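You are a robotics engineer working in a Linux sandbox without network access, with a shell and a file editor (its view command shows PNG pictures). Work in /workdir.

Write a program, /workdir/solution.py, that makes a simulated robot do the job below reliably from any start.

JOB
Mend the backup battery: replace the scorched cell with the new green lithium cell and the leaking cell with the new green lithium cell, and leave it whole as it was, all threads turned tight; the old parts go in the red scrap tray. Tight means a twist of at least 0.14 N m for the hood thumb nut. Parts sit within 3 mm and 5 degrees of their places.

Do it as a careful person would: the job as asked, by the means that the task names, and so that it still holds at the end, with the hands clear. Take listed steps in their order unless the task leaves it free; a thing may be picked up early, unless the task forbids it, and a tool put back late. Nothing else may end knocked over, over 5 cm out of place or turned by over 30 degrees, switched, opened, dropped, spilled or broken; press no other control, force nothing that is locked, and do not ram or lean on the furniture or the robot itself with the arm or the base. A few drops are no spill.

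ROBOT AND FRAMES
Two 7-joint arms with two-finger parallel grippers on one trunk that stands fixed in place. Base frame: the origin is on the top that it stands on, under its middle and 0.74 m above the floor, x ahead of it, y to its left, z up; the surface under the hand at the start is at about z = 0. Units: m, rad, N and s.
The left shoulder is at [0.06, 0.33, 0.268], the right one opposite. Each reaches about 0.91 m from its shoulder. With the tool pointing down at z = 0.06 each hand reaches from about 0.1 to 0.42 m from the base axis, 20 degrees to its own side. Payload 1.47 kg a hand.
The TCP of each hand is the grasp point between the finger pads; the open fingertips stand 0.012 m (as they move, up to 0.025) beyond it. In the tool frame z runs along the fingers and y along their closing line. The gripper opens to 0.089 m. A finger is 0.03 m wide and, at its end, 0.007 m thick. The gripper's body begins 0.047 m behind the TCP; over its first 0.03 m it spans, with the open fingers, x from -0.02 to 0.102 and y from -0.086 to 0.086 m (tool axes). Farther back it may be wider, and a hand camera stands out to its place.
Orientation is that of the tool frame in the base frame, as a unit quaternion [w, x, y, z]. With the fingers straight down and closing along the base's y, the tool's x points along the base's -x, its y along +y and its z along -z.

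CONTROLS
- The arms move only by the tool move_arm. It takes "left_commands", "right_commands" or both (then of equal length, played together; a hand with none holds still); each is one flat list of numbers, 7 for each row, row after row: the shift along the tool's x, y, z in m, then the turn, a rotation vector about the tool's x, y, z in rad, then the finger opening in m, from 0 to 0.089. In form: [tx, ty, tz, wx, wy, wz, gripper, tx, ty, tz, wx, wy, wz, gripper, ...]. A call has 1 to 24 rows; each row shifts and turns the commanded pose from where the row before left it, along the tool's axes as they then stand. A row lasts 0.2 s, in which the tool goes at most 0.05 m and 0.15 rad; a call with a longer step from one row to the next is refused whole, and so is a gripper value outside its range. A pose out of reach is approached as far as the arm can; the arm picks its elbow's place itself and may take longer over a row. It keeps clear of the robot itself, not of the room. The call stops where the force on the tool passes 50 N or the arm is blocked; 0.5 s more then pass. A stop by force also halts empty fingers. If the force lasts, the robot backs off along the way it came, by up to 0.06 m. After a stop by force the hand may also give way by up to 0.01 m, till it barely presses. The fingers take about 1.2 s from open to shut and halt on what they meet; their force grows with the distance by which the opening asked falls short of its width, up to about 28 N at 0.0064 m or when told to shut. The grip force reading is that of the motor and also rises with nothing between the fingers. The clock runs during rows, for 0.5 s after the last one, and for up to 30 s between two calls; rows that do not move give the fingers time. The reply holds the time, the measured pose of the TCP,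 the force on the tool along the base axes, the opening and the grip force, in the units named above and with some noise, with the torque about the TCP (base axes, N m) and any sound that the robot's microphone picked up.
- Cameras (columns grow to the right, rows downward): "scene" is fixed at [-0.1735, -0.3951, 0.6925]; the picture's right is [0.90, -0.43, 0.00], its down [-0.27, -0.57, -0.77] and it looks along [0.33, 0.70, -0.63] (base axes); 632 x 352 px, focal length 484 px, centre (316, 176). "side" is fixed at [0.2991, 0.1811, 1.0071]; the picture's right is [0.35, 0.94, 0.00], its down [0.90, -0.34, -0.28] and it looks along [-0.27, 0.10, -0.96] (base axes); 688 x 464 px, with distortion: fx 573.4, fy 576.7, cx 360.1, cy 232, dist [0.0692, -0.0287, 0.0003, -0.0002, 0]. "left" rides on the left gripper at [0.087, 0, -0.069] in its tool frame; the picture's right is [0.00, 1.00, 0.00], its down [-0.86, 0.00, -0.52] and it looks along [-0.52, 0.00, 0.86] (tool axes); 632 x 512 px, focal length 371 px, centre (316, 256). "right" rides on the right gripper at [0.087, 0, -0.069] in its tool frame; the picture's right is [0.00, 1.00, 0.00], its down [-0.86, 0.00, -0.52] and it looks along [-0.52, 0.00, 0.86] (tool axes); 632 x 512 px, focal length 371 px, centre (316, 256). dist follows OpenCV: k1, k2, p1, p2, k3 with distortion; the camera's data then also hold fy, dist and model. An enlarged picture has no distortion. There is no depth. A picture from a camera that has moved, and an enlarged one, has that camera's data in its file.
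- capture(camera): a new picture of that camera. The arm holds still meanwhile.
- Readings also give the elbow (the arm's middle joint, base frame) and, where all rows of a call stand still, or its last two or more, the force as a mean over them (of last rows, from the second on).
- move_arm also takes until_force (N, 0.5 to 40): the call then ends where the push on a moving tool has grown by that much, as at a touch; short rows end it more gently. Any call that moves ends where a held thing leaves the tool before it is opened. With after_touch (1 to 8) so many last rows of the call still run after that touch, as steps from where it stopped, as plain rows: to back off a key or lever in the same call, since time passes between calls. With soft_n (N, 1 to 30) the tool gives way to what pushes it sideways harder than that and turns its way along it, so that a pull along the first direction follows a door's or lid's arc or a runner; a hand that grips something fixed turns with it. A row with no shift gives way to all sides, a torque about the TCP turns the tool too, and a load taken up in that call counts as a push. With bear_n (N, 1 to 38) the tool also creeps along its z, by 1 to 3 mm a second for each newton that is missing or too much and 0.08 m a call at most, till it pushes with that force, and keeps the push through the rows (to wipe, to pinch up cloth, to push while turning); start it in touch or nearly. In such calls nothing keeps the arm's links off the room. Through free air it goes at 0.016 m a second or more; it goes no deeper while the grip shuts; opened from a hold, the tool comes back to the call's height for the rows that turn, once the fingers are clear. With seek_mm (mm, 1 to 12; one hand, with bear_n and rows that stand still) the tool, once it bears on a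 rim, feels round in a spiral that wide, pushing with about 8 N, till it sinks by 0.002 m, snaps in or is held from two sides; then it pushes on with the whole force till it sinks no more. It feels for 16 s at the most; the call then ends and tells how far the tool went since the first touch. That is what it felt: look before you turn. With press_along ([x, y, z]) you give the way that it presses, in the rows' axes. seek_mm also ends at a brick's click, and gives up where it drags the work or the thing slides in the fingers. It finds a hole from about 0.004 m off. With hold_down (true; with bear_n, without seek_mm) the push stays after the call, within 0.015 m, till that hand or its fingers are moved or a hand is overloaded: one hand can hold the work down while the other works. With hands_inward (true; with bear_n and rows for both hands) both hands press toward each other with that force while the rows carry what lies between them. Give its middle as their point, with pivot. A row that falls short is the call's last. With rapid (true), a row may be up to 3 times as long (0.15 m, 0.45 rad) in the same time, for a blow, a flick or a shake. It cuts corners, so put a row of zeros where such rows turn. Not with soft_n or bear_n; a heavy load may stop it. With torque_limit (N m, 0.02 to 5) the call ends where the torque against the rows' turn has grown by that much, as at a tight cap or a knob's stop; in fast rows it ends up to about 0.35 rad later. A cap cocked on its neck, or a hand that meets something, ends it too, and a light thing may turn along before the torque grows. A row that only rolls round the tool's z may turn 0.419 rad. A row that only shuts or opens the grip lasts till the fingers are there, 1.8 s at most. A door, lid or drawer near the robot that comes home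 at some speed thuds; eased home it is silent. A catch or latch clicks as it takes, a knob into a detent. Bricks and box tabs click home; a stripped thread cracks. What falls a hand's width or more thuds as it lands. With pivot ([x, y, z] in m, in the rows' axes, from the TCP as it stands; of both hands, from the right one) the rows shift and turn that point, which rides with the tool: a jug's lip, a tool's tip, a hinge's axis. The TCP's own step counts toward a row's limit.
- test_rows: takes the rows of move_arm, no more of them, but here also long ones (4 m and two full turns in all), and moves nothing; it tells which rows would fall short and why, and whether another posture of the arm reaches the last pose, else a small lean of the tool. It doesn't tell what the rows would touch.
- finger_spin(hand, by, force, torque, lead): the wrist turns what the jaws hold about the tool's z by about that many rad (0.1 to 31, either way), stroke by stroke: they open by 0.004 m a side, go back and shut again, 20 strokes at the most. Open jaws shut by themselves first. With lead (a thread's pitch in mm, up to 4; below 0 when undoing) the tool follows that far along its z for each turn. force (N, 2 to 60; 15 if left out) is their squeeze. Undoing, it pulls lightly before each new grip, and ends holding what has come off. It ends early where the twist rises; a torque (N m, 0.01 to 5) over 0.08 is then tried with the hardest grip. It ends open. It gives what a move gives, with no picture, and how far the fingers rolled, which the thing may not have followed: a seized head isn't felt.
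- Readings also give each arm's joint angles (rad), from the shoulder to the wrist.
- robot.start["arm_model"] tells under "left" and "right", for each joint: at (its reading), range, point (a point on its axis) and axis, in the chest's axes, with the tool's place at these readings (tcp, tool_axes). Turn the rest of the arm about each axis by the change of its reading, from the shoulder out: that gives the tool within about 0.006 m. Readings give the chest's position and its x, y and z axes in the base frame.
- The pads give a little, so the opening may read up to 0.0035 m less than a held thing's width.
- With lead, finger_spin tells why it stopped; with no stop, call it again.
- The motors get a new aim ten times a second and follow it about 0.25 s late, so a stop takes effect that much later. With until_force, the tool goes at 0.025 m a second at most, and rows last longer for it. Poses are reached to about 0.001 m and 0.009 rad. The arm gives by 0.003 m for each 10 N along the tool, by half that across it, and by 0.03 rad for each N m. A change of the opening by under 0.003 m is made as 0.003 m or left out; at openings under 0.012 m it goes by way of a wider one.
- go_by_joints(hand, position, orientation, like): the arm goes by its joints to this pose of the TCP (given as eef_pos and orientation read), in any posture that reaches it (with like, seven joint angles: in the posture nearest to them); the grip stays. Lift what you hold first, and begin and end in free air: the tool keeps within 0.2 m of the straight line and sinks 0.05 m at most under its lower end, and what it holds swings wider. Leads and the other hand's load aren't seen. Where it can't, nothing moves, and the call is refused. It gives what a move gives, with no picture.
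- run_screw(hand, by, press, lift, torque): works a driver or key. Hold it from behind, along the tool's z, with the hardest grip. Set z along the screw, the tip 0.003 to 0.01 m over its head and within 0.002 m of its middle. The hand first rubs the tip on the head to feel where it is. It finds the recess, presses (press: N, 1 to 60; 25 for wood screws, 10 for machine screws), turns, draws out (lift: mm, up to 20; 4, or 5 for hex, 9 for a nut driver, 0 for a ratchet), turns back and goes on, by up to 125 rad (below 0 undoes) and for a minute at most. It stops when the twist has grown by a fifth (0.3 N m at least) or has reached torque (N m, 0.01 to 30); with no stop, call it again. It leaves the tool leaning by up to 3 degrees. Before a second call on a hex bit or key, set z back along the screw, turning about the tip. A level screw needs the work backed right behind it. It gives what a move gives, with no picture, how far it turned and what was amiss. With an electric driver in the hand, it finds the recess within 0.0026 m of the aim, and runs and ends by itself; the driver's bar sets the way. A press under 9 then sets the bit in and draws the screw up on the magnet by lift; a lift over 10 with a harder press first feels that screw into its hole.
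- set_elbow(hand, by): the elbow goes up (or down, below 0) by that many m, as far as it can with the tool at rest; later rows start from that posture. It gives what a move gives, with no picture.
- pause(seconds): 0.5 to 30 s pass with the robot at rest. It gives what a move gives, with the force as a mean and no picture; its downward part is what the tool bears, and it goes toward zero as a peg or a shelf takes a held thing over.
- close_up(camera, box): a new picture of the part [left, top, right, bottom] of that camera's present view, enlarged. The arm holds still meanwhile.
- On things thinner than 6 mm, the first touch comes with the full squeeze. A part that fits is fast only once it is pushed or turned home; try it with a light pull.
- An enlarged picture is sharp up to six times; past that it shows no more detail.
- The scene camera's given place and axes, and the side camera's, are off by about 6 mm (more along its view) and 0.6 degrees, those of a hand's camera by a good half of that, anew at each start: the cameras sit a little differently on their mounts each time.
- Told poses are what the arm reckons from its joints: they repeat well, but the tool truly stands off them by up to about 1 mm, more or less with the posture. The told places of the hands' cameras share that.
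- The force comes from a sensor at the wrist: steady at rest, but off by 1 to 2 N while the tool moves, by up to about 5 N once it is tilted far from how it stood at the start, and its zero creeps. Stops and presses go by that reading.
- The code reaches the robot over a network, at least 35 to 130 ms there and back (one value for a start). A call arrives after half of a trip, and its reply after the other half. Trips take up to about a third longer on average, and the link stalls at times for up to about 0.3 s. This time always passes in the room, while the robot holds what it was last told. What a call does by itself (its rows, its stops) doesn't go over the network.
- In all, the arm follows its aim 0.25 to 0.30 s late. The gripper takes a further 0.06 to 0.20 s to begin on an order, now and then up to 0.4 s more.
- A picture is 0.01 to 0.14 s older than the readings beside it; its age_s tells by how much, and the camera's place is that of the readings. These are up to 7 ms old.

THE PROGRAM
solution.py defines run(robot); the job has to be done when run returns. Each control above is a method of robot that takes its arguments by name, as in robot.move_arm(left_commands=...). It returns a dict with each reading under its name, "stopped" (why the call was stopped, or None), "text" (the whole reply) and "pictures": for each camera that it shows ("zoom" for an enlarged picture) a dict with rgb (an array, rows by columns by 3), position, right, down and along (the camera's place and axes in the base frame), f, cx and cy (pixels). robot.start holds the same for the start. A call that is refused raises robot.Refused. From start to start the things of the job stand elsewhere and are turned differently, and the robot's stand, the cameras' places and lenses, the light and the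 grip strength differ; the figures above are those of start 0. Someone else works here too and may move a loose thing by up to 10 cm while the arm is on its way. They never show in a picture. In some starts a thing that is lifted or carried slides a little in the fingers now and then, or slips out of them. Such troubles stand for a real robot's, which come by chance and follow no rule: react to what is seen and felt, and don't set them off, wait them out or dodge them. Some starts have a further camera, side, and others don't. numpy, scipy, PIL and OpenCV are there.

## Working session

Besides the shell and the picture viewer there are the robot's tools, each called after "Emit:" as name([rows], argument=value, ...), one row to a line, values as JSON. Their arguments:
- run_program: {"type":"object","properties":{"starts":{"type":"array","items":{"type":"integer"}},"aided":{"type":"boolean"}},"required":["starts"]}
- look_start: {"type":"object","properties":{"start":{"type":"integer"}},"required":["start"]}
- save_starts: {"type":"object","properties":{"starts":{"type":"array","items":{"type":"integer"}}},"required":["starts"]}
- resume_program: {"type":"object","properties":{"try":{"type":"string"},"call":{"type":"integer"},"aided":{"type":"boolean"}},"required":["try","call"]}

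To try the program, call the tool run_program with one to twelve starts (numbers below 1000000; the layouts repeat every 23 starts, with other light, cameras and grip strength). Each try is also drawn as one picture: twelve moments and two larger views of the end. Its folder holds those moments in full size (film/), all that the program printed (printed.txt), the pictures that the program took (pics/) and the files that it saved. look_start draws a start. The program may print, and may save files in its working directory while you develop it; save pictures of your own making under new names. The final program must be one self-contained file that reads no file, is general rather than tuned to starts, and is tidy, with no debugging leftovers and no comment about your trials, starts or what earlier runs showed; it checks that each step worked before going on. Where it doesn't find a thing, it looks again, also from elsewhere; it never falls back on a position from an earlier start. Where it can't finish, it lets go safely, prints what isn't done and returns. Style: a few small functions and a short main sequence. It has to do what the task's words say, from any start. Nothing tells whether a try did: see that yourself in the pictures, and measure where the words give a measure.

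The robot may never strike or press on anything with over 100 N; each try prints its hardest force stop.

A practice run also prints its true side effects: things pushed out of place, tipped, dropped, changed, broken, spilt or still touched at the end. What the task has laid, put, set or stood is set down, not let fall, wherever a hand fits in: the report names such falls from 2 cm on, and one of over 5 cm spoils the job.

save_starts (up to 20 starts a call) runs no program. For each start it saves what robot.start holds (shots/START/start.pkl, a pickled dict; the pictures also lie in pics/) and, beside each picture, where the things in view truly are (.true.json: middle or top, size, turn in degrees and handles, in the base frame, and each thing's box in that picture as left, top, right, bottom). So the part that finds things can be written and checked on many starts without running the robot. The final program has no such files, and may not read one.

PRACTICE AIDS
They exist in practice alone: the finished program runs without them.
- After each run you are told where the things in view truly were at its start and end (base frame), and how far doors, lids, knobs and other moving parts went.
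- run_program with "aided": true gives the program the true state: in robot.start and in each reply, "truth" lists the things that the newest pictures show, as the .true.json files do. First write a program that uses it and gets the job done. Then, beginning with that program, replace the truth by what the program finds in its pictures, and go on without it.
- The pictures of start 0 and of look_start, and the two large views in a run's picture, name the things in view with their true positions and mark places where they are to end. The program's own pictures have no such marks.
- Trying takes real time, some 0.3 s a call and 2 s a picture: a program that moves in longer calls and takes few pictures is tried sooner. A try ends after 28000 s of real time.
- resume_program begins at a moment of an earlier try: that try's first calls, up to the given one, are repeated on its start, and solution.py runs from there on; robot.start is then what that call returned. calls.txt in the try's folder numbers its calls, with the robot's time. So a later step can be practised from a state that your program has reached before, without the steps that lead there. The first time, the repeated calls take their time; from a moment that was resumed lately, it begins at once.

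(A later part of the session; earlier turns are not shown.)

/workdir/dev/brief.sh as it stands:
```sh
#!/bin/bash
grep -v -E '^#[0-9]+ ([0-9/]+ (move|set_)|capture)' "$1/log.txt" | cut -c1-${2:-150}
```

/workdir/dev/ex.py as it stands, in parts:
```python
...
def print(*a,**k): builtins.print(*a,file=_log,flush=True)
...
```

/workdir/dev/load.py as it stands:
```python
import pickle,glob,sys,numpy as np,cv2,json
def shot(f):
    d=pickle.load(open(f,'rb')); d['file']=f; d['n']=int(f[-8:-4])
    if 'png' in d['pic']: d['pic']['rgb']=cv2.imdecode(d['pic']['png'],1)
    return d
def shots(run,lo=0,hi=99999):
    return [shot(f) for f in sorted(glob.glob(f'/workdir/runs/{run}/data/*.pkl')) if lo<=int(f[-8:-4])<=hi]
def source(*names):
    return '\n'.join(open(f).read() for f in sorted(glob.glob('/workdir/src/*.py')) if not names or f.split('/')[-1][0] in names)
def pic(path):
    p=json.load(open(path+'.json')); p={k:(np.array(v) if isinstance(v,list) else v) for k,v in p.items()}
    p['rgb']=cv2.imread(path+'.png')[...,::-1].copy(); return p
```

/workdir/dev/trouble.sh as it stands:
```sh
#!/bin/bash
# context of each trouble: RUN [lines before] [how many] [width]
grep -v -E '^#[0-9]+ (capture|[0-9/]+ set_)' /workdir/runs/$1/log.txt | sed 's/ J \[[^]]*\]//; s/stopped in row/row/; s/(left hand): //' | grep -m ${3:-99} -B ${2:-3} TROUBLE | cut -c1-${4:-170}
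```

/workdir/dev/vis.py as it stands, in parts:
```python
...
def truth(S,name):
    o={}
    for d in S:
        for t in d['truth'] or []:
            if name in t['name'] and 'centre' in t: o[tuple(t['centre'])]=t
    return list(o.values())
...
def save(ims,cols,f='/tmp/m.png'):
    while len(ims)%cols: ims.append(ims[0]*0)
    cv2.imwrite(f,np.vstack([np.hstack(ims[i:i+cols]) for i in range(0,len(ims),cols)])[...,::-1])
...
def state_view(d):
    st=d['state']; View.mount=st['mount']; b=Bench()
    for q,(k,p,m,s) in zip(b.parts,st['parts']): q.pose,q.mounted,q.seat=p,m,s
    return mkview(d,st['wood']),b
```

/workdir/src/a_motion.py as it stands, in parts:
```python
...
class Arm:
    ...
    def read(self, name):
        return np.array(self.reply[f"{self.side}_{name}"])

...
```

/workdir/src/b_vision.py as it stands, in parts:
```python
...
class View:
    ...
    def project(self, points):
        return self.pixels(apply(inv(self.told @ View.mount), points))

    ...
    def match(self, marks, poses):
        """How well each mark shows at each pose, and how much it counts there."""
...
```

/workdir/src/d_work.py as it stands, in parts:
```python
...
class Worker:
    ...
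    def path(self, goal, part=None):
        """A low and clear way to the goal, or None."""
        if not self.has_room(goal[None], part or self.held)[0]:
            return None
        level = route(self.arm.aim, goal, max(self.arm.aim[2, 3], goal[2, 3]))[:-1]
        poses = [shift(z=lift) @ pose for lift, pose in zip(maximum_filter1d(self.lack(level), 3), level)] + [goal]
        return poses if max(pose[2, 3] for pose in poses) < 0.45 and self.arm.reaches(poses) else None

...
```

Emit:
run_program(starts=[5,7,16,17,19,20], aided=true)

```text
start 5: the program ran to its end; ended at 649 s after 481 calls; force stops 0; side effects: none; picture: runs/030_start5/film.png
truly, at the start (base frame, m): backup battery base middle [0.145, 0.067, 0.054], turned -86.0 degrees; green lithium cell middle [0.271, 0.304, 0.009], turned -97.0 degrees; green lithium cell middle [0.221, 0.272, 0.033], turned 22.0 degrees; grey battery hood middle [0.145, 0.067, 0.082], turned -86.0 degrees; hood thumb nut middle [0.14, 0.141, 0.1], turned -86.0 degrees; hood thumb nut middle [0.15, -0.006, 0.1], turned -86.0 degrees; scorched cell middle [0.144, 0.082, 0.043], turned -86.0 degrees; leaking cell middle [0.148, 0.022, 0.043], turned -86.0 degrees; red scrap tray top [0.16, -0.132, 0.004], turned 101.0 degrees; battery leaflet middle [0.415, 0.077, 0.133], turned -99.0 degrees; blue cloth middle [0.431, 0.425, 0.022], its own corners [[0.35, 0.464, 0.009], [0.375, 0.434, 0.001], [0.477, 0.326, 0.001], [0.423, 0.507, 0.006]], 21% lying open; six pole terminal middle [0.188, 0.202, 0.011], turned -92.0 degrees; new cell holder middle [0.198, 0.361, 0.01], turned -87.0 degrees; red scrap tray middle [0.16, -0.132, 0.014], turned -79.0 degrees; teal t-shirt middle [0.479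, -0.283, 0.035], its own corners (two of the hem, then the upper outer ends) [[0.56, -0.288, 0.002], [0.484, -0.306, 0.001], [0.463, -0.185, 0.001], [0.54, -0.356, 0.003]], the middle of its top edge [0.387, -0.231, 0.002], 17% lying open
truly, at the end (base frame, m): backup battery base middle [0.145, 0.067, 0.054], turned -86.0 degrees; green lithium cell middle [0.298, 0.246, 0.009], turned -90.0 degrees; green lithium cell middle [0.221, 0.272, 0.033], turned 22.0 degrees; red contact board middle [0.145, 0.067, 0.083], turned -86.0 degrees; grey battery hood middle [0.145, 0.067, 0.083], turned -86.0 degrees; hood thumb nut middle [0.14, 0.141, 0.1], turned -86.0 degrees; hood thumb nut middle [0.187, 0.004, 0.012], turned 79.0 degrees; scorched cell middle [0.144, 0.082, 0.043], turned -86.0 degrees; leaking cell middle [0.148, 0.022, 0.043], turned -86.0 degrees; red scrap tray top [0.16, -0.132, 0.004], turned 101.0 degrees; folded teal t-shirt middle [0.293, -0.511, 0.031], turned -89.0 degrees; red scrap tray middle [0.16, -0.132, 0.014], turned -79.0 degrees; battery leaflet middle [0.415, 0.077, 0.133], turned -99.0 degrees; folded teal t-shirt middle [0.301, -0.506, 0.01], turned -91.0 degrees; relay box middle [0.228, -0.298, 0.013], turned -90.0 degrees; teal t-shirt middle [0.479, -0.283, 0.035], its own corners (two of the hem, then the upper outer ends) [[0.56, -0.288, 0.002], [0.484, -0.306, 0.001], [0.463, -0.185, 0.001], [0.54, -0.356, 0.003]], the middle of its top edge [0.387, -0.231, 0.002], 17% lying open
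stand up early new cell: the new cell is not where it should be
take off nut: the arm stopped: stopped in row 6 (left hand): the held thing left the tool
take off nut: the nut is out of reach
take off nut: the nut is out of reach
take off nut: the nut is out of reach
take off nut: the nut is out of reach
take off nut: the nut is out of reach
take off nut: the nut is out of reach
take off nut: the nut is out of reach
Not done: 'take off nut' and the steps after it.

start 7: the program ran to its end; ended at 1208 s after 972 calls; force stops 0; side effects: none; picture: runs/030_start7/film.png
truly, at the start (base frame, m): backup battery base middle [0.313, 0.306, 0.054], turned -95.0 degrees; green lithium cell middle [0.316, 0.351, 0.043], turned -95.0 degrees; green lithium cell middle [0.259, 0.429, 0.009], turned 127.0 degrees; green lithium cell middle [0.312, 0.291, 0.043], turned -95.0 degrees; green lithium cell middle [0.139, 0.492, 0.033], turned 23.0 degrees; red contact board middle [0.313, 0.306, 0.083], turned -95.0 degrees; grey battery hood middle [0.313, 0.306, 0.082], turned -95.0 degrees; hood thumb nut middle [0.319, 0.38, 0.1], turned -95.0 degrees; hood thumb nut middle [0.307, 0.232, 0.1], turned -95.0 degrees; scorched cell middle [0.314, 0.321, 0.043], turned -95.0 degrees; red scrap tray top [0.247, 0.032, 0.004], turned -19.0 degrees; blue cloth middle [0.43, 0.525, 0.022], its own corners [[0.35, 0.565, 0.009], [0.375, 0.535, 0.001], [0.477, 0.426, 0.001], [0.423, 0.607, 0.006]], 21% lying open; battery leaflet middle [0.5, 0.192, 0.133], turned -94.0 degrees; new cell holder middle [0.198, 0.42, 0.01], turned -92.0 degrees; teal t-shirt middle [0.479, -0.183, 0.035], its own corners (two of the hem, then the upper outer ends)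 [[0.56, -0.187, 0.002], [0.484, -0.206, 0.001], [0.463, -0.084, 0.001], [0.54, -0.256, 0.003]], the middle of its top edge [0.387, -0.13, 0.002], 17% lying open; red scrap tray middle [0.247, 0.032, 0.014], turned 161.0 degrees
truly, at the end (base frame, m): backup battery base middle [0.313, 0.307, 0.054], turned -94.0 degrees; green lithium cell middle [0.316, 0.352, 0.043], turned -94.0 degrees; green lithium cell middle [0.31, 0.262, 0.043], turned -134.0 degrees; green lithium cell middle [0.312, 0.292, 0.043], turned -94.0 degrees; green lithium cell middle [0.314, 0.322, 0.043], turned 54.0 degrees; red contact board middle [0.313, 0.307, 0.083], turned -94.0 degrees; grey battery hood middle [0.313, 0.307, 0.082], turned -95.0 degrees; hood thumb nut middle [0.318, 0.381, 0.1], turned 55.0 degrees; hood thumb nut middle [0.307, 0.233, 0.1], turned 43.0 degrees; scorched cell middle [0.228, 0.04, 0.037], turned 90.0 degrees; leaking cell middle [0.267, 0.025, 0.037], turned -90.0 degrees; red scrap tray top [0.247, 0.032, 0.004], turned -19.0 degrees; folded teal t-shirt middle [0.293, -0.411, 0.031], turned -89.0 degrees; six pole terminal middle [0.188, 0.302, 0.011], turned -92.0 degrees; folded teal t-shirt middle [0.301, -0.406, 0.01], turned -91.0 degrees; battery leaflet middle [0.5, 0.192, 0.133], turned -94.0 degrees
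The battery is mended.

start 16: the program ran to its end; ended at 1504 s after 1178 calls; force stops 0; side effects: none; picture: runs/030_start16/film.png
truly, at the start (base frame, m): backup battery base middle [0.301, 0.161, 0.054], turned -86.0 degrees; green lithium cell middle [0.298, 0.206, 0.043], turned -86.0 degrees; green lithium cell middle [0.171, 0.361, 0.039], turned -110.0 degrees; green lithium cell middle [0.243, 0.435, 0.009], turned 116.0 degrees; red contact board middle [0.301, 0.161, 0.083], turned -86.0 degrees; grey battery hood middle [0.301, 0.161, 0.082], turned -86.0 degrees; hood thumb nut middle [0.296, 0.235, 0.1], turned -86.0 degrees; hood thumb nut middle [0.305, 0.087, 0.1], turned -86.0 degrees; scorched cell middle [0.3, 0.176, 0.043], turned -86.0 degrees; red scrap tray top [0.161, 0.002, 0.004], turned 7.0 degrees; battery leaflet middle [0.521, 0.102, 0.133], turned -89.0 degrees; blue cloth middle [0.43, 0.475, 0.022], its own corners [[0.35, 0.515, 0.009], [0.375, 0.485, 0.001], [0.477, 0.376, 0.001], [0.423, 0.557, 0.006]], 21% lying open; new cell holder middle [0.181, 0.402, 0.01], turned -64.0 degrees; teal t-shirt middle [0.479, -0.233, 0.035], its own corners (two of the hem, then the upper outer ends) [[0.56, -0.237, 0.002], [0.484, -0.256, 0.001], [0.463, -0.134, 0.001], [0.54, -0.306, 0.003]], the middle of its top edge [0.387, -0.18, 0.002], 17% lying open; six pole terminal middle [0.188, 0.252, 0.011], turned -92.0 degrees; red scrap tray middle [0.161, 0.002, 0.014], turned -173.0 degrees
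truly, at the end (base frame, m): backup battery base middle [0.299, 0.161, 0.054], turned -86.0 degrees; green lithium cell middle [0.295, 0.206, 0.043], turned -86.0 degrees; green lithium cell middle [0.297, 0.176, 0.043], turned 138.0 degrees; green lithium cell middle [0.302, 0.116, 0.043], turned -161.0 degrees; red contact board middle [0.299, 0.161, 0.083], turned -86.0 degrees; grey battery hood middle [0.298, 0.161, 0.082], turned -86.0 degrees; hood thumb nut middle [0.293, 0.235, 0.1], turned 49.0 degrees; hood thumb nut middle [0.304, 0.088, 0.1], turned 48.0 degrees; scorched cell middle [0.157, 0.025, 0.037], turned -90.0 degrees; leaking cell middle [0.162, -0.025, 0.037], turned -90.0 degrees; red scrap tray top [0.161, 0.002, 0.004], turned 7.0 degrees; six pole terminal middle [0.188, 0.252, 0.011], turned -92.0 degrees; folded teal t-shirt middle [0.293, -0.461, 0.031], turned -89.0 degrees; folded teal t-shirt middle [0.301, -0.456, 0.01], turned -91.0 degrees; new cell holder middle [0.181, 0.402, 0.01], turned -64.0 degrees; relay box middle [0.228, -0.248, 0.013], turned -90.0 degrees
stand up early new cell: the arm stopped: stopped in row 1 (left hand): the force on the tool changed by as much as was asked
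mount new cell: the new cell has slid in the fingers
The battery is mended.

start 17: the program ran to its end; ended at 1496 s after 1160 calls; force stops 0; side effects: none; picture: runs/030_start17/film.png
truly, at the start (base frame, m): backup battery base middle [0.288, 0.159, 0.054], turned -91.0 degrees; green lithium cell middle [0.192, 0.228, 0.009], turned 118.0 degrees; green lithium cell middle [0.241, 0.288, 0.009], turned 16.0 degrees; grey battery hood middle [0.288, 0.159, 0.082], turned -91.0 degrees; hood thumb nut middle [0.289, 0.233, 0.1], turned -91.0 degrees; hood thumb nut middle [0.287, 0.085, 0.1], turned -91.0 degrees; red scrap tray top [0.135, -0.041, 0.004], turned -176.0 degrees; battery leaflet middle [0.438, 0.059, 0.133], turned -90.0 degrees; blue cloth middle [0.43, 0.425, 0.022], its own corners [[0.35, 0.465, 0.009], [0.375, 0.435, 0.001], [0.477, 0.326, 0.001], [0.423, 0.507, 0.006]], 21% lying open; teal t-shirt middle [0.479, -0.283, 0.035], its own corners (two of the hem, then the upper outer ends) [[0.56, -0.287, 0.002], [0.484, -0.306, 0.001], [0.463, -0.184, 0.001], [0.54, -0.356, 0.003]], the middle of its top edge [0.387, -0.23, 0.002], 17% lying open; six pole terminal middle [0.192, 0.194, 0.011], turned -95.0 degrees; new cell holder middle [0.209, 0.365, 0.01], turned -74.0 degrees; red scrap tray middle [0.135, -0.041, 0.014], turned 4.0 degrees
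truly, at the end (base frame, m): backup battery base middle [0.288, 0.16, 0.054], turned -91.0 degrees; green lithium cell middle [0.289, 0.205, 0.043], turned -91.0 degrees; green lithium cell middle [0.287, 0.114, 0.043], turned 16.0 degrees; green lithium cell middle [0.288, 0.145, 0.043], turned -91.0 degrees; green lithium cell middle [0.288, 0.175, 0.043], turned -106.0 degrees; red contact board middle [0.286, 0.55, 0.008], turned 32.0 degrees; grey battery hood middle [0.129, 0.099, 0.012], turned -1.0 degrees; hood thumb nut middle [0.309, 0.34, 0.007], turned -136.0 degrees; hood thumb nut middle [0.249, 0.003, 0.007], turned 87.0 degrees; scorched cell middle [0.153, -0.039, 0.037], turned -90.0 degrees; leaking cell middle [0.131, -0.018, 0.037], turned -60.0 degrees; red scrap tray top [0.135, -0.041, 0.004], turned -176.0 degrees; folded teal t-shirt middle [0.293, -0.511, 0.031], turned -89.0 degrees; folded teal t-shirt middle [0.302, -0.506, 0.01], turned -91.0 degrees; battery leaflet middle [0.438, 0.059, 0.133], turned -90.0 degrees; red scrap tray middle [0.135, -0.041, 0.014], turned 4.0 degrees
stand up early new cell: the new cell is not to be seen
stand up early new cell: the new cell is out of reach
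mount board: the arm stopped: stopped in row 5 (left hand): the held thing left the tool
mount board: the board is not to be seen
mount board: the board is not to be seen
mount board: the board is not to be seen
mount board: the board is not to be seen
mount board: the board is not to be seen
mount board: the board is not to be seen
mount board: the board is not to be seen
Not done: 'mount board' and the steps after it.

start 19: the program ran to its end; ended at 1213 s after 1123 calls; force stops 0; side effects: none; picture: runs/030_start19/film.png
truly, at the start (base frame, m): backup battery base middle [0.253, 0.174, 0.054], turned -130.0 degrees; green lithium cell middle [0.282, 0.209, 0.043], turned -130.0 degrees; green lithium cell middle [0.154, 0.515, 0.009], turned 9.0 degrees; green lithium cell middle [0.243, 0.163, 0.043], turned -130.0 degrees; green lithium cell middle [0.206, 0.369, 0.033], turned -16.0 degrees; red contact board middle [0.253, 0.174, 0.083], turned -130.0 degrees; grey battery hood middle [0.253, 0.174, 0.082], turned -130.0 degrees; hood thumb nut middle [0.301, 0.231, 0.1], turned -130.0 degrees; hood thumb nut middle [0.205, 0.118, 0.1], turned -130.0 degrees; scorched cell middle [0.262, 0.186, 0.043], turned -130.0 degrees; leaking cell middle [0.224, 0.14, 0.043], turned -130.0 degrees; red scrap tray top [0.166, -0.03, 0.004], turned 102.0 degrees; battery leaflet middle [0.471, 0.156, 0.133], turned -89.0 degrees; teal t-shirt middle [0.479, -0.183, 0.035], its own corners (two of the hem, then the upper outer ends) [[0.56, -0.187, 0.002], [0.484, -0.206, 0.001], [0.463, -0.084, 0.001], [0.54, -0.256, 0.003]], the middle of its top edge [0.387, -0.13, 0.002], 17% lying open; blue cloth middle [0.43, 0.525, 0.022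], its own corners [[0.35, 0.565, 0.009], [0.375, 0.535, 0.001], [0.477, 0.426, 0.001], [0.423, 0.607, 0.006]], 21% lying open; red scrap tray middle [0.166, -0.03, 0.014], turned -78.0 degrees
truly, at the end (base frame, m): backup battery base middle [0.252, 0.174, 0.054], turned -131.0 degrees; green lithium cell middle [0.282, 0.208, 0.043], turned -131.0 degrees; green lithium cell middle [0.223, 0.14, 0.043], turned -146.0 degrees; green lithium cell middle [0.243, 0.163, 0.043], turned -131.0 degrees; green lithium cell middle [0.262, 0.186, 0.043], turned 11.0 degrees; red contact board middle [0.253, 0.174, 0.083], turned -131.0 degrees; grey battery hood middle [0.253, 0.174, 0.082], turned -131.0 degrees; hood thumb nut middle [0.301, 0.23, 0.1], turned 17.0 degrees; hood thumb nut middle [0.204, 0.118, 0.1], turned 1.0 degrees; scorched cell middle [0.161, -0.01, 0.037], turned 90.0 degrees; leaking cell middle [0.169, -0.048, 0.037], turned -90.0 degrees; red scrap tray top [0.166, -0.03, 0.004], turned 102.0 degrees; folded teal t-shirt middle [0.293, -0.411, 0.031], turned -89.0 degrees; six pole terminal middle [0.188, 0.302, 0.011], turned -92.0 degrees; battery leaflet middle [0.471, 0.156, 0.133], turned -89.0 degrees; folded teal t-shirt middle [0.301, -0.406, 0.01], turned -91.0 degrees
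The battery is mended.

start 20: the program ran to its end; ended at 1199 s after 946 calls; force stops 0; side effects: none; picture: runs/030_start20/film.png
truly, at the start (base frame, m): backup battery base middle [0.143, 0.078, 0.054], turned -75.0 degrees; green lithium cell middle [0.131, 0.121, 0.043], turned -75.0 degrees; green lithium cell middle [0.237, 0.385, 0.033], turned -30.0 degrees; green lithium cell middle [0.147, 0.063, 0.043], turned -75.0 degrees; green lithium cell middle [0.161, 0.286, 0.039], turned -3.0 degrees; red contact board middle [0.143, 0.078, 0.083], turned -75.0 degrees; grey battery hood middle [0.143, 0.078, 0.082], turned -75.0 degrees; hood thumb nut middle [0.124, 0.149, 0.1], turned -75.0 degrees; hood thumb nut middle [0.162, 0.006, 0.1], turned -75.0 degrees; scorched cell middle [0.139, 0.092, 0.043], turned -75.0 degrees; leaking cell middle [0.154, 0.034, 0.043], turned -75.0 degrees; red scrap tray top [0.173, -0.113, 0.004], turned 77.0 degrees; battery leaflet middle [0.449, 0.075, 0.133], turned -95.0 degrees; blue cloth middle [0.43, 0.425, 0.022], its own corners [[0.35, 0.465, 0.009], [0.375, 0.435, 0.001], [0.477, 0.326, 0.001], [0.423, 0.507, 0.006]], 21% lying open; new cell holder middle [0.174, 0.337, 0.01], turned -78.0 degrees; six pole terminal middle [0.188, 0.202, 0.011], turned -92.0 degrees
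truly, at the end (base frame, m): backup battery base middle [0.138, 0.092, 0.054], turned -74.0 degrees; green lithium cell middle [0.126, 0.134, 0.043], turned -74.0 degrees; green lithium cell middle [0.15, 0.048, 0.043], turned -117.0 degrees; green lithium cell middle [0.142, 0.077, 0.043], turned -74.0 degrees; green lithium cell middle [0.134, 0.106, 0.043], turned -47.0 degrees; red contact board middle [0.138, 0.091, 0.083], turned -74.0 degrees; grey battery hood middle [0.139, 0.092, 0.082], turned -74.0 degrees; hood thumb nut middle [0.118, 0.163, 0.1], turned 41.0 degrees; hood thumb nut middle [0.158, 0.02, 0.1], turned 42.0 degrees; scorched cell middle [0.177, -0.094, 0.037], turned -90.0 degrees; leaking cell middle [0.196, -0.119, 0.037], turned -60.0 degrees; red scrap tray top [0.173, -0.113, 0.004], turned 77.0 degrees; folded teal t-shirt middle [0.293, -0.511, 0.031], turned -89.0 degrees; six pole terminal middle [0.188, 0.202, 0.011], turned -92.0 degrees; folded teal t-shirt middle [0.302, -0.506, 0.01], turned -91.0 degrees; relay box middle [0.228, -0.298, 0.013], turned -90.0 degrees
The battery is mended.
```

```bash
cd /workdir; for r in 030_start5 030_start17; do grep -B5 'TROUBLE the arm stopped' runs/$r/log.txt | sed 's/ J \[[^]]*\]//' | cut -c1-230; dev/brief.sh runs/$r 220 | grep -A22 -m1 'held thing left the tool $' | grep -E 'find|TROUBLE|in seat'; done; dev/trouble.sh 030_start17 5 2 200; dev/trouble.sh 030_start16 4 2 200;  dev/trouble.sh 030_start5 4 1 200; ls runs/030_start5/data | tail -12 | tr '\n' ' '; ls runs/030_start17/data | grep pkl | tail -12 | tr '\n' ' '
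```

```text
#209 310/317 move l 3 {'until_force': 12} p [0.1501, -0.0064, 0.1471] F [-0.5, -0.1, -0.9] Tz 0.01 w 0.0205 
#210 311/317 move l 2  p [0.1499, -0.0063, 0.1467] F [-0.5, 0.0, -0.7] Tz 0.02 w 0.0205 
#211 capture
   grip nut 0.765 0.765 [0.5742 0.6533 -0.3190]
#214 314/321 move l 17  p [0.1991, 0.0154, 0.1463] F [-0.6, -0.4, -0.3] Tz 0.02 w 0.0 STOP stopped in row 6 (left hand): the held thing left the tool; the comman heard: thud
TROUBLE the arm stopped: stopped in row 6 (left hand): the held thing left the tool 
TROUBLE the arm stopped: stopped in row 6 (left hand): the held thing left the tool 
in seat? nut 0.082 [-4.22 -5.46 -5.99]
find nut 0.522 (189 4 16 up1.0: 0.52) (31 -282 10 up1.0: 0.09) (45 -268 16 up1.0: 0.08) (101 73 16 up1.0: 0.13) (45 385 11 up1.0: 0.07) (31 -282 10 up1.0: 0.09)
TROUBLE the nut is out of reach 
in seat? nut 0.096 [-3.77 -5.62 -4.46]
TROUBLE the nut is out of reach 
#888 capture
   between 0.630
#889 1093/780 move l 1  p [0.3096, 0.4953, 0.0307] F [-0.5, 0.2, 0.7] Tz 0.02 w 0.0221 
#890 1094/780 move l 2 {'until_force': 12} p [0.3097, 0.4953, 0.0423] F [-0.5, -0.1, -0.2] Tz 0.0 w 0.0221 
#893 1095/782 move l 23  p [0.2997, 0.465, 0.1481] F [-0.5, -0.3, 0.4] Tz 0.01 w 0.0 STOP stopped in row 5 (left hand): the held thing left the tool; the comman heard: thud
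TROUBLE the arm stopped: stopped in row 5 (left hand): the held thing left the tool 
TROUBLE the arm stopped: stopped in row 5 (left hand): the held thing left the tool 
in seat? hood 0.165 [-5.65 6.08 5.99]
in seat? board 0.084 [-5.65 -3.36 4.95]
in seat? nut 0.101 [2.83 -6.04 -5.97]
in seat? nut 0.078 [1.20 0.53 -4.79]
find board 0.260 (287 549 3 up1.0: 0.24) (282 561 6 up1.0: 0.20) (167 -61 0 up1.0: 0.26) (167 -61 0 up1.0: 0.26) (168 -18 6 up1.0: 0.25) (130 -84 1 up1.0: 0.25)
TROUBLE the board is not to be seen 
in seat? hood 0.170 [-1.94 -5.97 6.00]
in seat? board 0.081 [-4.94 -5.94 3.34]
in seat? nut 0.094 [3.66 -6.05 -4.34]
in seat? nut 0.077 [-5.93 5.07 -2.32]
polarity 0.385 0.210
confirm new cell 0.495 [-0.0319 -0.0453 0.0408] [0.1626 0.2133 0.0095] -151.518
find new cell 0.257 (275 -286 6 up0.0: 0.22) (185 -277 8 up0.0: 0.22) (267 -273 8 up0.0: 0.23) (167 226 7 up0.0: 0.26) (284 -290 6 up0.0: 0.19) (274 -292 6 up0.0: 0.18)
===== stand up early new cell 0 @53
===== stand up early new cell 0 @54
TROUBLE the new cell is not to be seen 
--
#97 161/219 move l 24  p [0.3348, 0.2703, 0.34] F [0.0, 0.3, 0.4] Tz -0.01 w 0.0341 
#98 164/220 move l 10  p [0.3304, 0.336, 0.0957] F [0.0, 0.5, 0.5] Tz 0.01 w 0.0341 
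#101 166/221 move l 5  p [0.2435, 0.3113, 0.0691] F [0.1, 0.3, 0.3] Tz 0.01 w 0.0341 
polarity 0.640 0.177
confirm new cell 0.696 [0.5537 0.0360 0.2512] [0.2495 0.2578 0.0087] -73.597
TROUBLE the new cell is out of reach 
#122 168/225 move l 13  p [0.2393, 0.531, 0.0437] F [1.3, -2.2, 6.7] Tz 0.0 w 0.0 
   grip new cell 0.274 0.292 [20.01 -0.73 -1.09]
#126 171/228 move l 2  p [0.2381, 0.5306, 0.0437] F [1.4, -2.3, 6.7] Tz 0.0 w 0.0 
#128 173/229 move l 1 {'until_force': 4} p [0.238, 0.531, 0.044] F [0.4, 0.1, 0.6] Tz 0.01 w 0.0 STOP row 1 the force on the tool changed by as much
TROUBLE the arm stopped: row 1 the force on the tool changed by as much as was asked 
--
#697 911/664 move l 8  p [0.2514, 0.1142, 0.1214] F [0.5, 1.1, -1.4] Tz 0.04 w 0.0176 
confirm battery 0.605 [0.3107 0.0540 -0.6409] [0.2995 0.1608 -0.0007] 93.546
   grip new cell 0.497 0.703 [1.49 0.47 3.54]
   SLID
TROUBLE the new cell has slid in the fingers 
#66 116/186 move l 15  p [0.2812, 0.3528, 0.0679] F [-0.2, -0.2, 0.4] Tz 0.02 w 0.0346 
#70 119/188 move l 7  p [0.2704, 0.2534, 0.0975] F [-0.4, -0.1, 0.2] Tz 0.01 w 0.0346 
polarity 0.053 0.191
confirm new cell 0.055 [5.82 -0.69 1.86] [0.3082 0.2995 0.0101] -4.199
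TROUBLE the new cell is not where it should be 
0460.pkl 0463.pkl 0466.pkl 0469.pkl 0472.pkl 0475.pkl 0478.pkl after_00.pk after_01.pk after_02.pk after_03.pk after_04.pk 1116.pkl 1120.pkl 1128.pkl 1131.pkl 1135.pkl 1138.pkl 1141.pkl 1144.pkl 1148.pkl 1151.pkl 1154.pkl 1157.pkl 
```

```bash
cd /workdir; sed -n '/^#11[0-9] /,/^#128 /p' runs/030_start16/log.txt | head -24 | cut -c1-200; cd dev; cat > /tmp/d4.py <<'E'
import sys; sys.path.insert(0,'/workdir/dev')
from vis import *
ims=[]
def crops(run,lo,hi,pt,n,size=(316,256),k=3):
    out=[]
    for d in shots(run,lo,hi):
        v,b=state_view(d); q=v.project(np.array(pt)); dist=norm(v.told[:3,3]-pt)
        if 10<q[0]<620 and 10<q[1]<500:
            out.append((dist,cv2.getRectSubPix(cv2.resize(v.rgb,None,fx=k,fy=k,interpolation=cv2.INTER_CUBIC),size,(float(q[0]*k),float(q[1]*k)))))
    out.sort(key=lambda x:x[0]); out=[o[1] for o in out][:n]
    return out+[out[0]*0]*(n-len(out))
ims+=crops('030_start5',215,260,(0.187,0.004,0.012),4)
ims+=crops('030_start17',894,935,(0.286,0.55,0.008),4,k=1.5)
ims+=crops('030_start17',1,55,(0.241,0.288,0.008),4,k=2)
save(ims,4)
E
python3 /tmp/d4.py
```

```text
#110 154/217 move l 1  p [0.2651, 0.3893, 0.1191] F [0.1, -0.3, -0.5] Tz 0.0 w 0.0347 J [-0.2, -0.7, -0.1, 2.9, -0.0, 1.0, 0.2] 
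#112 155/217 move l 3  p [0.2437, 0.4355, 0.1191] F [0.2, -0.2, -0.6] Tz 0.0 w 0.0347 J [-0.3, -0.7, -0.2, 2.9, -0.1, 1.0, 0.1] 
#113 160/219 move l 10 {'until_force': 4} p [0.2439, 0.435, 0.0285] F [0.2, -0.3, -0.4] Tz 0.0 w 0.0347 J [-0.3, -0.3, -0.2, 3.0, -0.2, 0.6, 0.0] 
#114 161/219 move l 2  p [0.2439, 0.435, 0.0287] F [0.3, -0.4, -0.4] Tz 0.0 w 0.0347 J [-0.3, -0.3, -0.2, 3.0, -0.2, 0.6, 0.0] 
   arrived [-0.02 -0.03 0.34 1.06 0.79 4.41]
#115 capture
   between 0.661
#116 162/220 move l 1  p [0.2439, 0.4351, 0.0287] F [0.5, -0.2, -0.5] Tz -0.01 w 0.0176 J [-0.3, -0.3, -0.2, 3.0, -0.2, 0.6, 0.1] 
#117 163/221 move l 2 {'until_force': 12} p [0.2436, 0.435, 0.0404] F [0.4, -0.1, -1.1] Tz -0.01 w 0.0176 J [-0.3, -0.4, -0.2, 3.0, -0.2, 0.6, 0.1] 
#118 capture
   grip new cell 0.683 0.683 [0.62 -0.08 -1.21]
#122 168/225 move l 13  p [0.2393, 0.531, 0.0437] F [1.3, -2.2, 6.7] Tz 0.0 w 0.0 J [-0.3, -0.3, -0.6, 3.0, -0.7, 0.5, -1.4] 
#123 170/226 set_ l 0 {'by': 0.3} p [0.239, 0.5311, 0.0437] F [0.7, -1.8, 6.8] Tz 0.0 w 0.0 J [-0.3, -0.3, -0.6, 3.0, -0.7, 0.5, -1.4] 
#124 capture
   grip new cell 0.274 0.292 [20.01 -0.73 -1.09]
#126 171/228 move l 2  p [0.2381, 0.5306, 0.0437] F [1.4, -2.3, 6.7] Tz 0.0 w 0.0 J [-0.3, -0.3, -0.6, 3.0, -0.7, 0.5, -1.4] 
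#127 172/228 set_ l 0 {'by': 0.3} p [0.2381, 0.5306, 0.0437] F [1.4, -2.3, 6.7] Tz 0.0 w 0.0 J [-0.3, -0.3, -0.6, 3.0, -0.7, 0.5, -1.4] 
#128 173/229 move l 1 {'until_force': 4} p [0.238, 0.531, 0.044] F [0.4, 0.1, 0.6] Tz 0.01 w 0.0 J [-0.3, -0.3, -0.6, 3.0, -0.7, 0.5, -1.4] STOP stopped in row 1 (left hand): the force on the tool chaTraceback (most recent call last):
  File "/tmp/d4.py", line 14, in <module>
    ims+=crops('030_start17',1,55,(0.241,0.288,0.008),4,k=2)
         ~~~~~^^^^^^^^^^^^^^^^^^^^^^^^^^^^^^^^^^^^^^^^^^^^^^
  File "/tmp/d4.py", line 7, in crops
    v,b=state_view(d); q=v.project(np.array(pt)); dist=norm(v.told[:3,3]-pt)
        ~~~~~~~~~~^^^
  File "/workdir/dev/vis.py", line 50, in state_view
    return mkview(d,st['wood']),b
           ~~~~~~^^^^^^^^^^^^^^
  File "/workdir/dev/vis.py", line 11, in mkview
    T=toolpose(d); v=View(d['pic'],wood,[apply(T,b) for b in finger_boxes(d.get('reply',{}).get('left_gripper_width',0.089))]); v.rgb=d['pic']['rgb']; return v
                     ~~~~^^^^^^^^^^^^^^^^^^^^^^^^^^^^^^^^^^^^^^^^^^^^^^^^^^^^^^^^^^^^^^^^^^^^^^^^^^^^^^^^^^^^^^^^^^^^^^^^^^^^^
  File "<string>", line 290, in __init__
TypeError: unsupported operand type(s) for -: 'float' and 'NoneType'
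```

View /tmp/m.png

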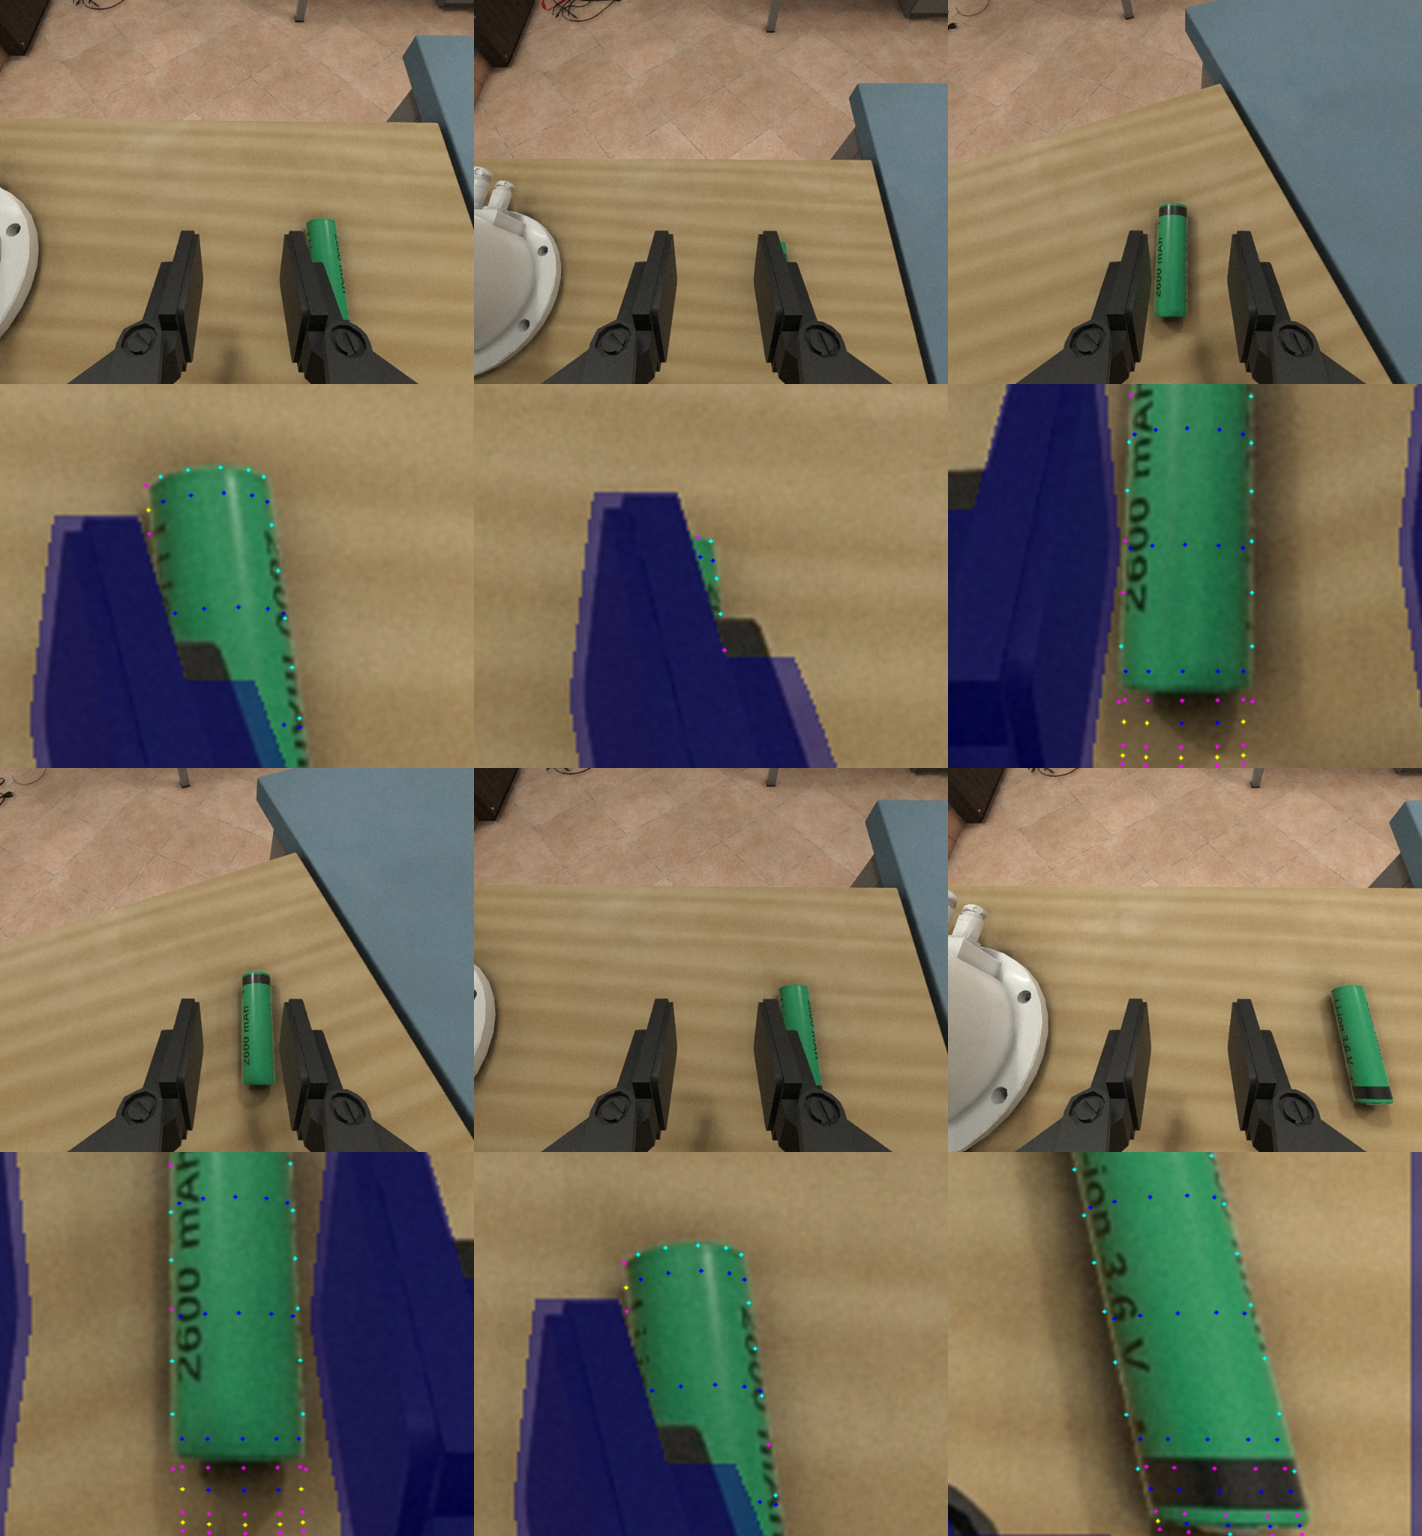

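```bash
cd /workdir/dev; sed -i "s/return mkview(d,st\['wood'\]),b/return mkview(d,WOOD if st['wood'] is None else st['wood']),b/" vis.py; python3 /tmp/d4.py
```

```text
(no output)
```

View /tmp/m.png

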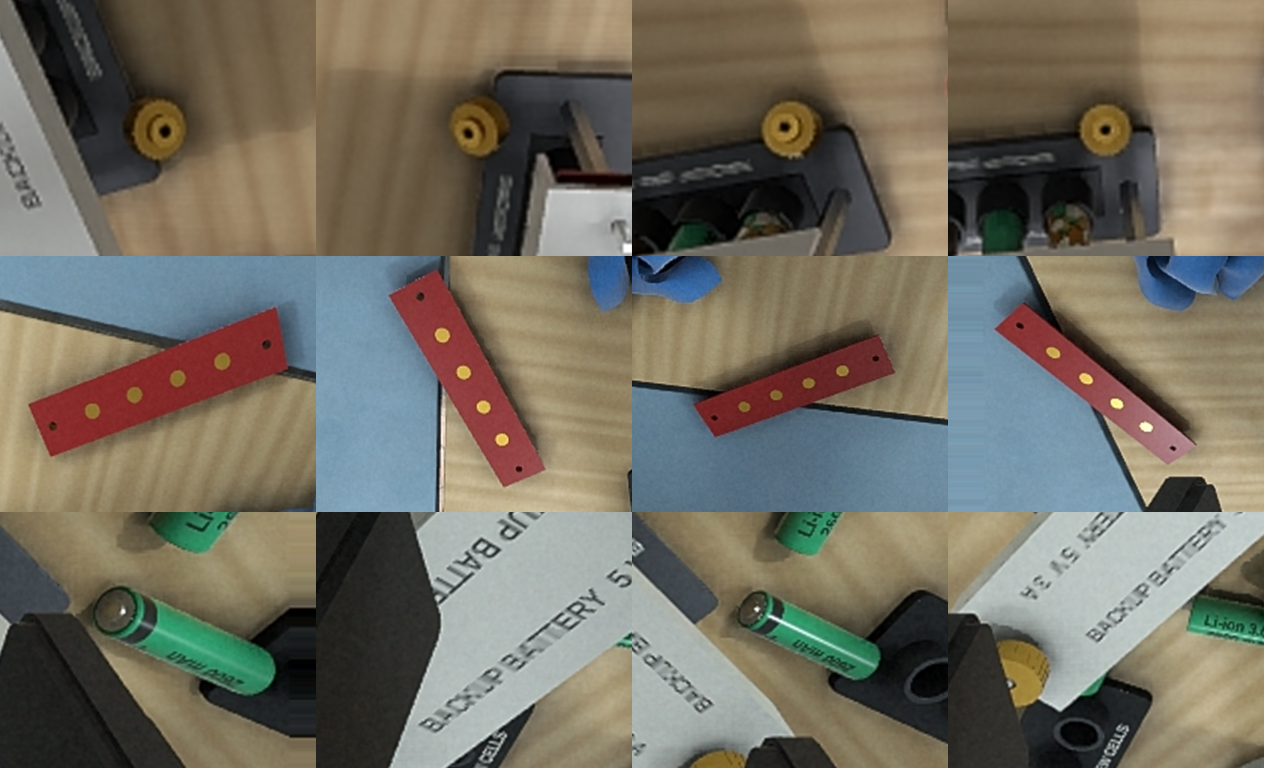

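```bash
cd /workdir; for r in runs/02[4-9]* runs/03*; do python3 - $r <<'E'
import sys,re
r=sys.argv[1]; tag=''; ev=[]; L=open(r+'/log.txt').read().split('\n'); carries=0; t0=t=0; w0=1
for i,l in enumerate(L):
    if l.startswith('====='): tag=l[6:].split('@')[0]
    m=re.match(r'#\d+ (\d+)/',l)
    if m: t=int(m.group(1))
    if 'between' in l: carries+=1; t0=t
    if 'SLID' in l and 'grip' in L[i-1]:
        g=L[i-1].split('[')[1]; ev.append('%s#%d t%d slid[%s'%(tag[:-3].split()[-1],carries,t,g))
    if 'TROUBLE' in l and ('left the' in l): ev.append('%s#%d t%d OUT'%(tag[:-3].split()[-1],carries,t))
print(r[5:],carries,' | '.join(ev)[:330])
E
done
```

```text
024_start0 0 hood#0 t840 slid[-0.80 -0.80 -0.60 -0.00 -2.69 -1.15] 0.776 
024_start22 0 cell#0 t161 slid[-0.20 -0.12 0.80 0.00 -9.97 3.32] 0.607 
024_start3 0 
024_start5 0 cell#0 t181 slid[0.80 -0.79 0.80 0.00 -8.75 -2.39] 0.606  | board#0 t656 slid[0.06 0.25 -0.79 0.00 -10.00 3.49] 0.668 
025_start22 0 
026_start1 1 
026_start2 0 nut#0 t284 slid[-0.80 -0.76 -0.80 -0.00 9.90 4.71] 0.725  | nut#0 t437 slid[-0.80 -0.51 -0.80 0.00 -5.46 -4.65] 0.737 
026_start4 0 nut#0 t308 slid[0.80 0.28 0.58 0.00 9.93 -3.71] 0.750  | nut#0 t523 slid[-0.80 0.13 -0.80 0.00 9.22 -0.60] 0.722 
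026_start6 0 cell#0 t654 slid[0.45 -0.04 0.78 -0.00 -10.00 -3.74] 0.649 
026_start7 0 
026_start8 0 
027_start11 18 
027_start12 15 cell#8 t625 slid[-0.39 -0.39 12.10] -0.010
027_start13 14 
027_start3 16 
027_start7 16 
027_start9 18 hood#11 t1154 slid[-0.20 0.22 2.26] -0.057 | hood#11 t1158 slid[-0.23 0.09 4.22] 0.054 | hood#13 t1364 slid[4.30 -0.33 -2.25] -0.037 | hood#13 t1368 slid[14.08 -0.65 5.02] 0.074 | hood#18 t1900 slid[-0.08 0.25 5.65] -0.005
028_start14 21 cell#8 t667 slid[-1.18 0.80 3.96] | board#12 t886 slid[-0.58 -0.24 3.82] | nut#17 t1295 slid[5.61 0.20 -1.47] | nut#18 t1415 slid[-1.51 -0.39 5.48]
028_start15 18 hood#6 t743 slid[-0.38 0.63 6.79]
028_start16 2 
028_start17 7 
028_start18 3 
028_start9 16 
029_start16 13 cell#3 t280 slid[-3.59 0.26 2.84] | cell#11 t837 OUT | cell#13 t956 OUT
029_start17 1 
029_start18 20 
029_start5 4 
029_start6 18 cell#2 t204 slid[-6.87 -0.07 -0.83]
029_start8 15 board#5 t547 slid[-0.67 -0.49 5.29]
030_start16 19 cell#12 t911 slid[1.49 0.47 3.54]
030_start17 14 cell#3 t335 slid[4.73 -0.74 8.48] | board#14 t1095 OUT
030_start19 17 
030_start20 15 
030_start5 1 nut#1 t314 OUT
030_start7 16 
```

```bash
cd /workdir/dev; cat > /tmp/d5.py <<'E'
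import sys; sys.path.insert(0,'/workdir/dev')
from vis import *
def crops(run,lo,hi,pt,n,size=(240,240),key=None):
    out=[]
    for d in shots(run,lo,hi):
        v,b=state_view(d); q=v.project(np.array(pt)); e=v.told[:3,3]-pt; dist=norm(e); k=dist*16
        if 10<q[0]<620 and 10<q[1]<500:
            out.append((e[2]/dist,cv2.getRectSubPix(cv2.resize(v.rgb,None,fx=k,fy=k,interpolation=cv2.INTER_CUBIC),size,(float(q[0]*k),float(q[1]*k)))))
    out.sort(key=lambda x:x[0]); out=[o[1] for o in out][:n]
    return out+[out[0]*0]*(n-len(out))
ims=crops('030_start5',215,480,(0.187,0.004,0.012),30)[::5]+crops('030_start17',560,890,(0.309,0.34,0.007),18)[::3]
save(ims,6)
for t in truth(shots('030_start5',215,260),'nut'): print(t)
for t in truth(shots('030_start17',894,935),'board'): print(t)
E
python3 /tmp/d5.py
```

```text
{'name': 'hood thumb nut', 'centre': [0.14, 0.141, 0.1], 'size': [0.022, 0.022, 0.013], 'yaw': -86.0, 'tilt': 0, 'foot_top_z': [0.094, 0.107]}
{'name': 'hood thumb nut', 'centre': [0.187, 0.004, 0.012], 'size': [0.022, 0.022, 0.013], 'yaw': 79.0, 'tilt': 141, 'foot_top_z': [-0.002, 0.025]}
{'name': 'red contact board', 'centre': [0.286, 0.55, 0.008], 'size': [0.168, 0.038, 0.016], 'yaw': 32.0, 'tilt': 180, 'foot_top_z': [0.0, 0.016]}
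```

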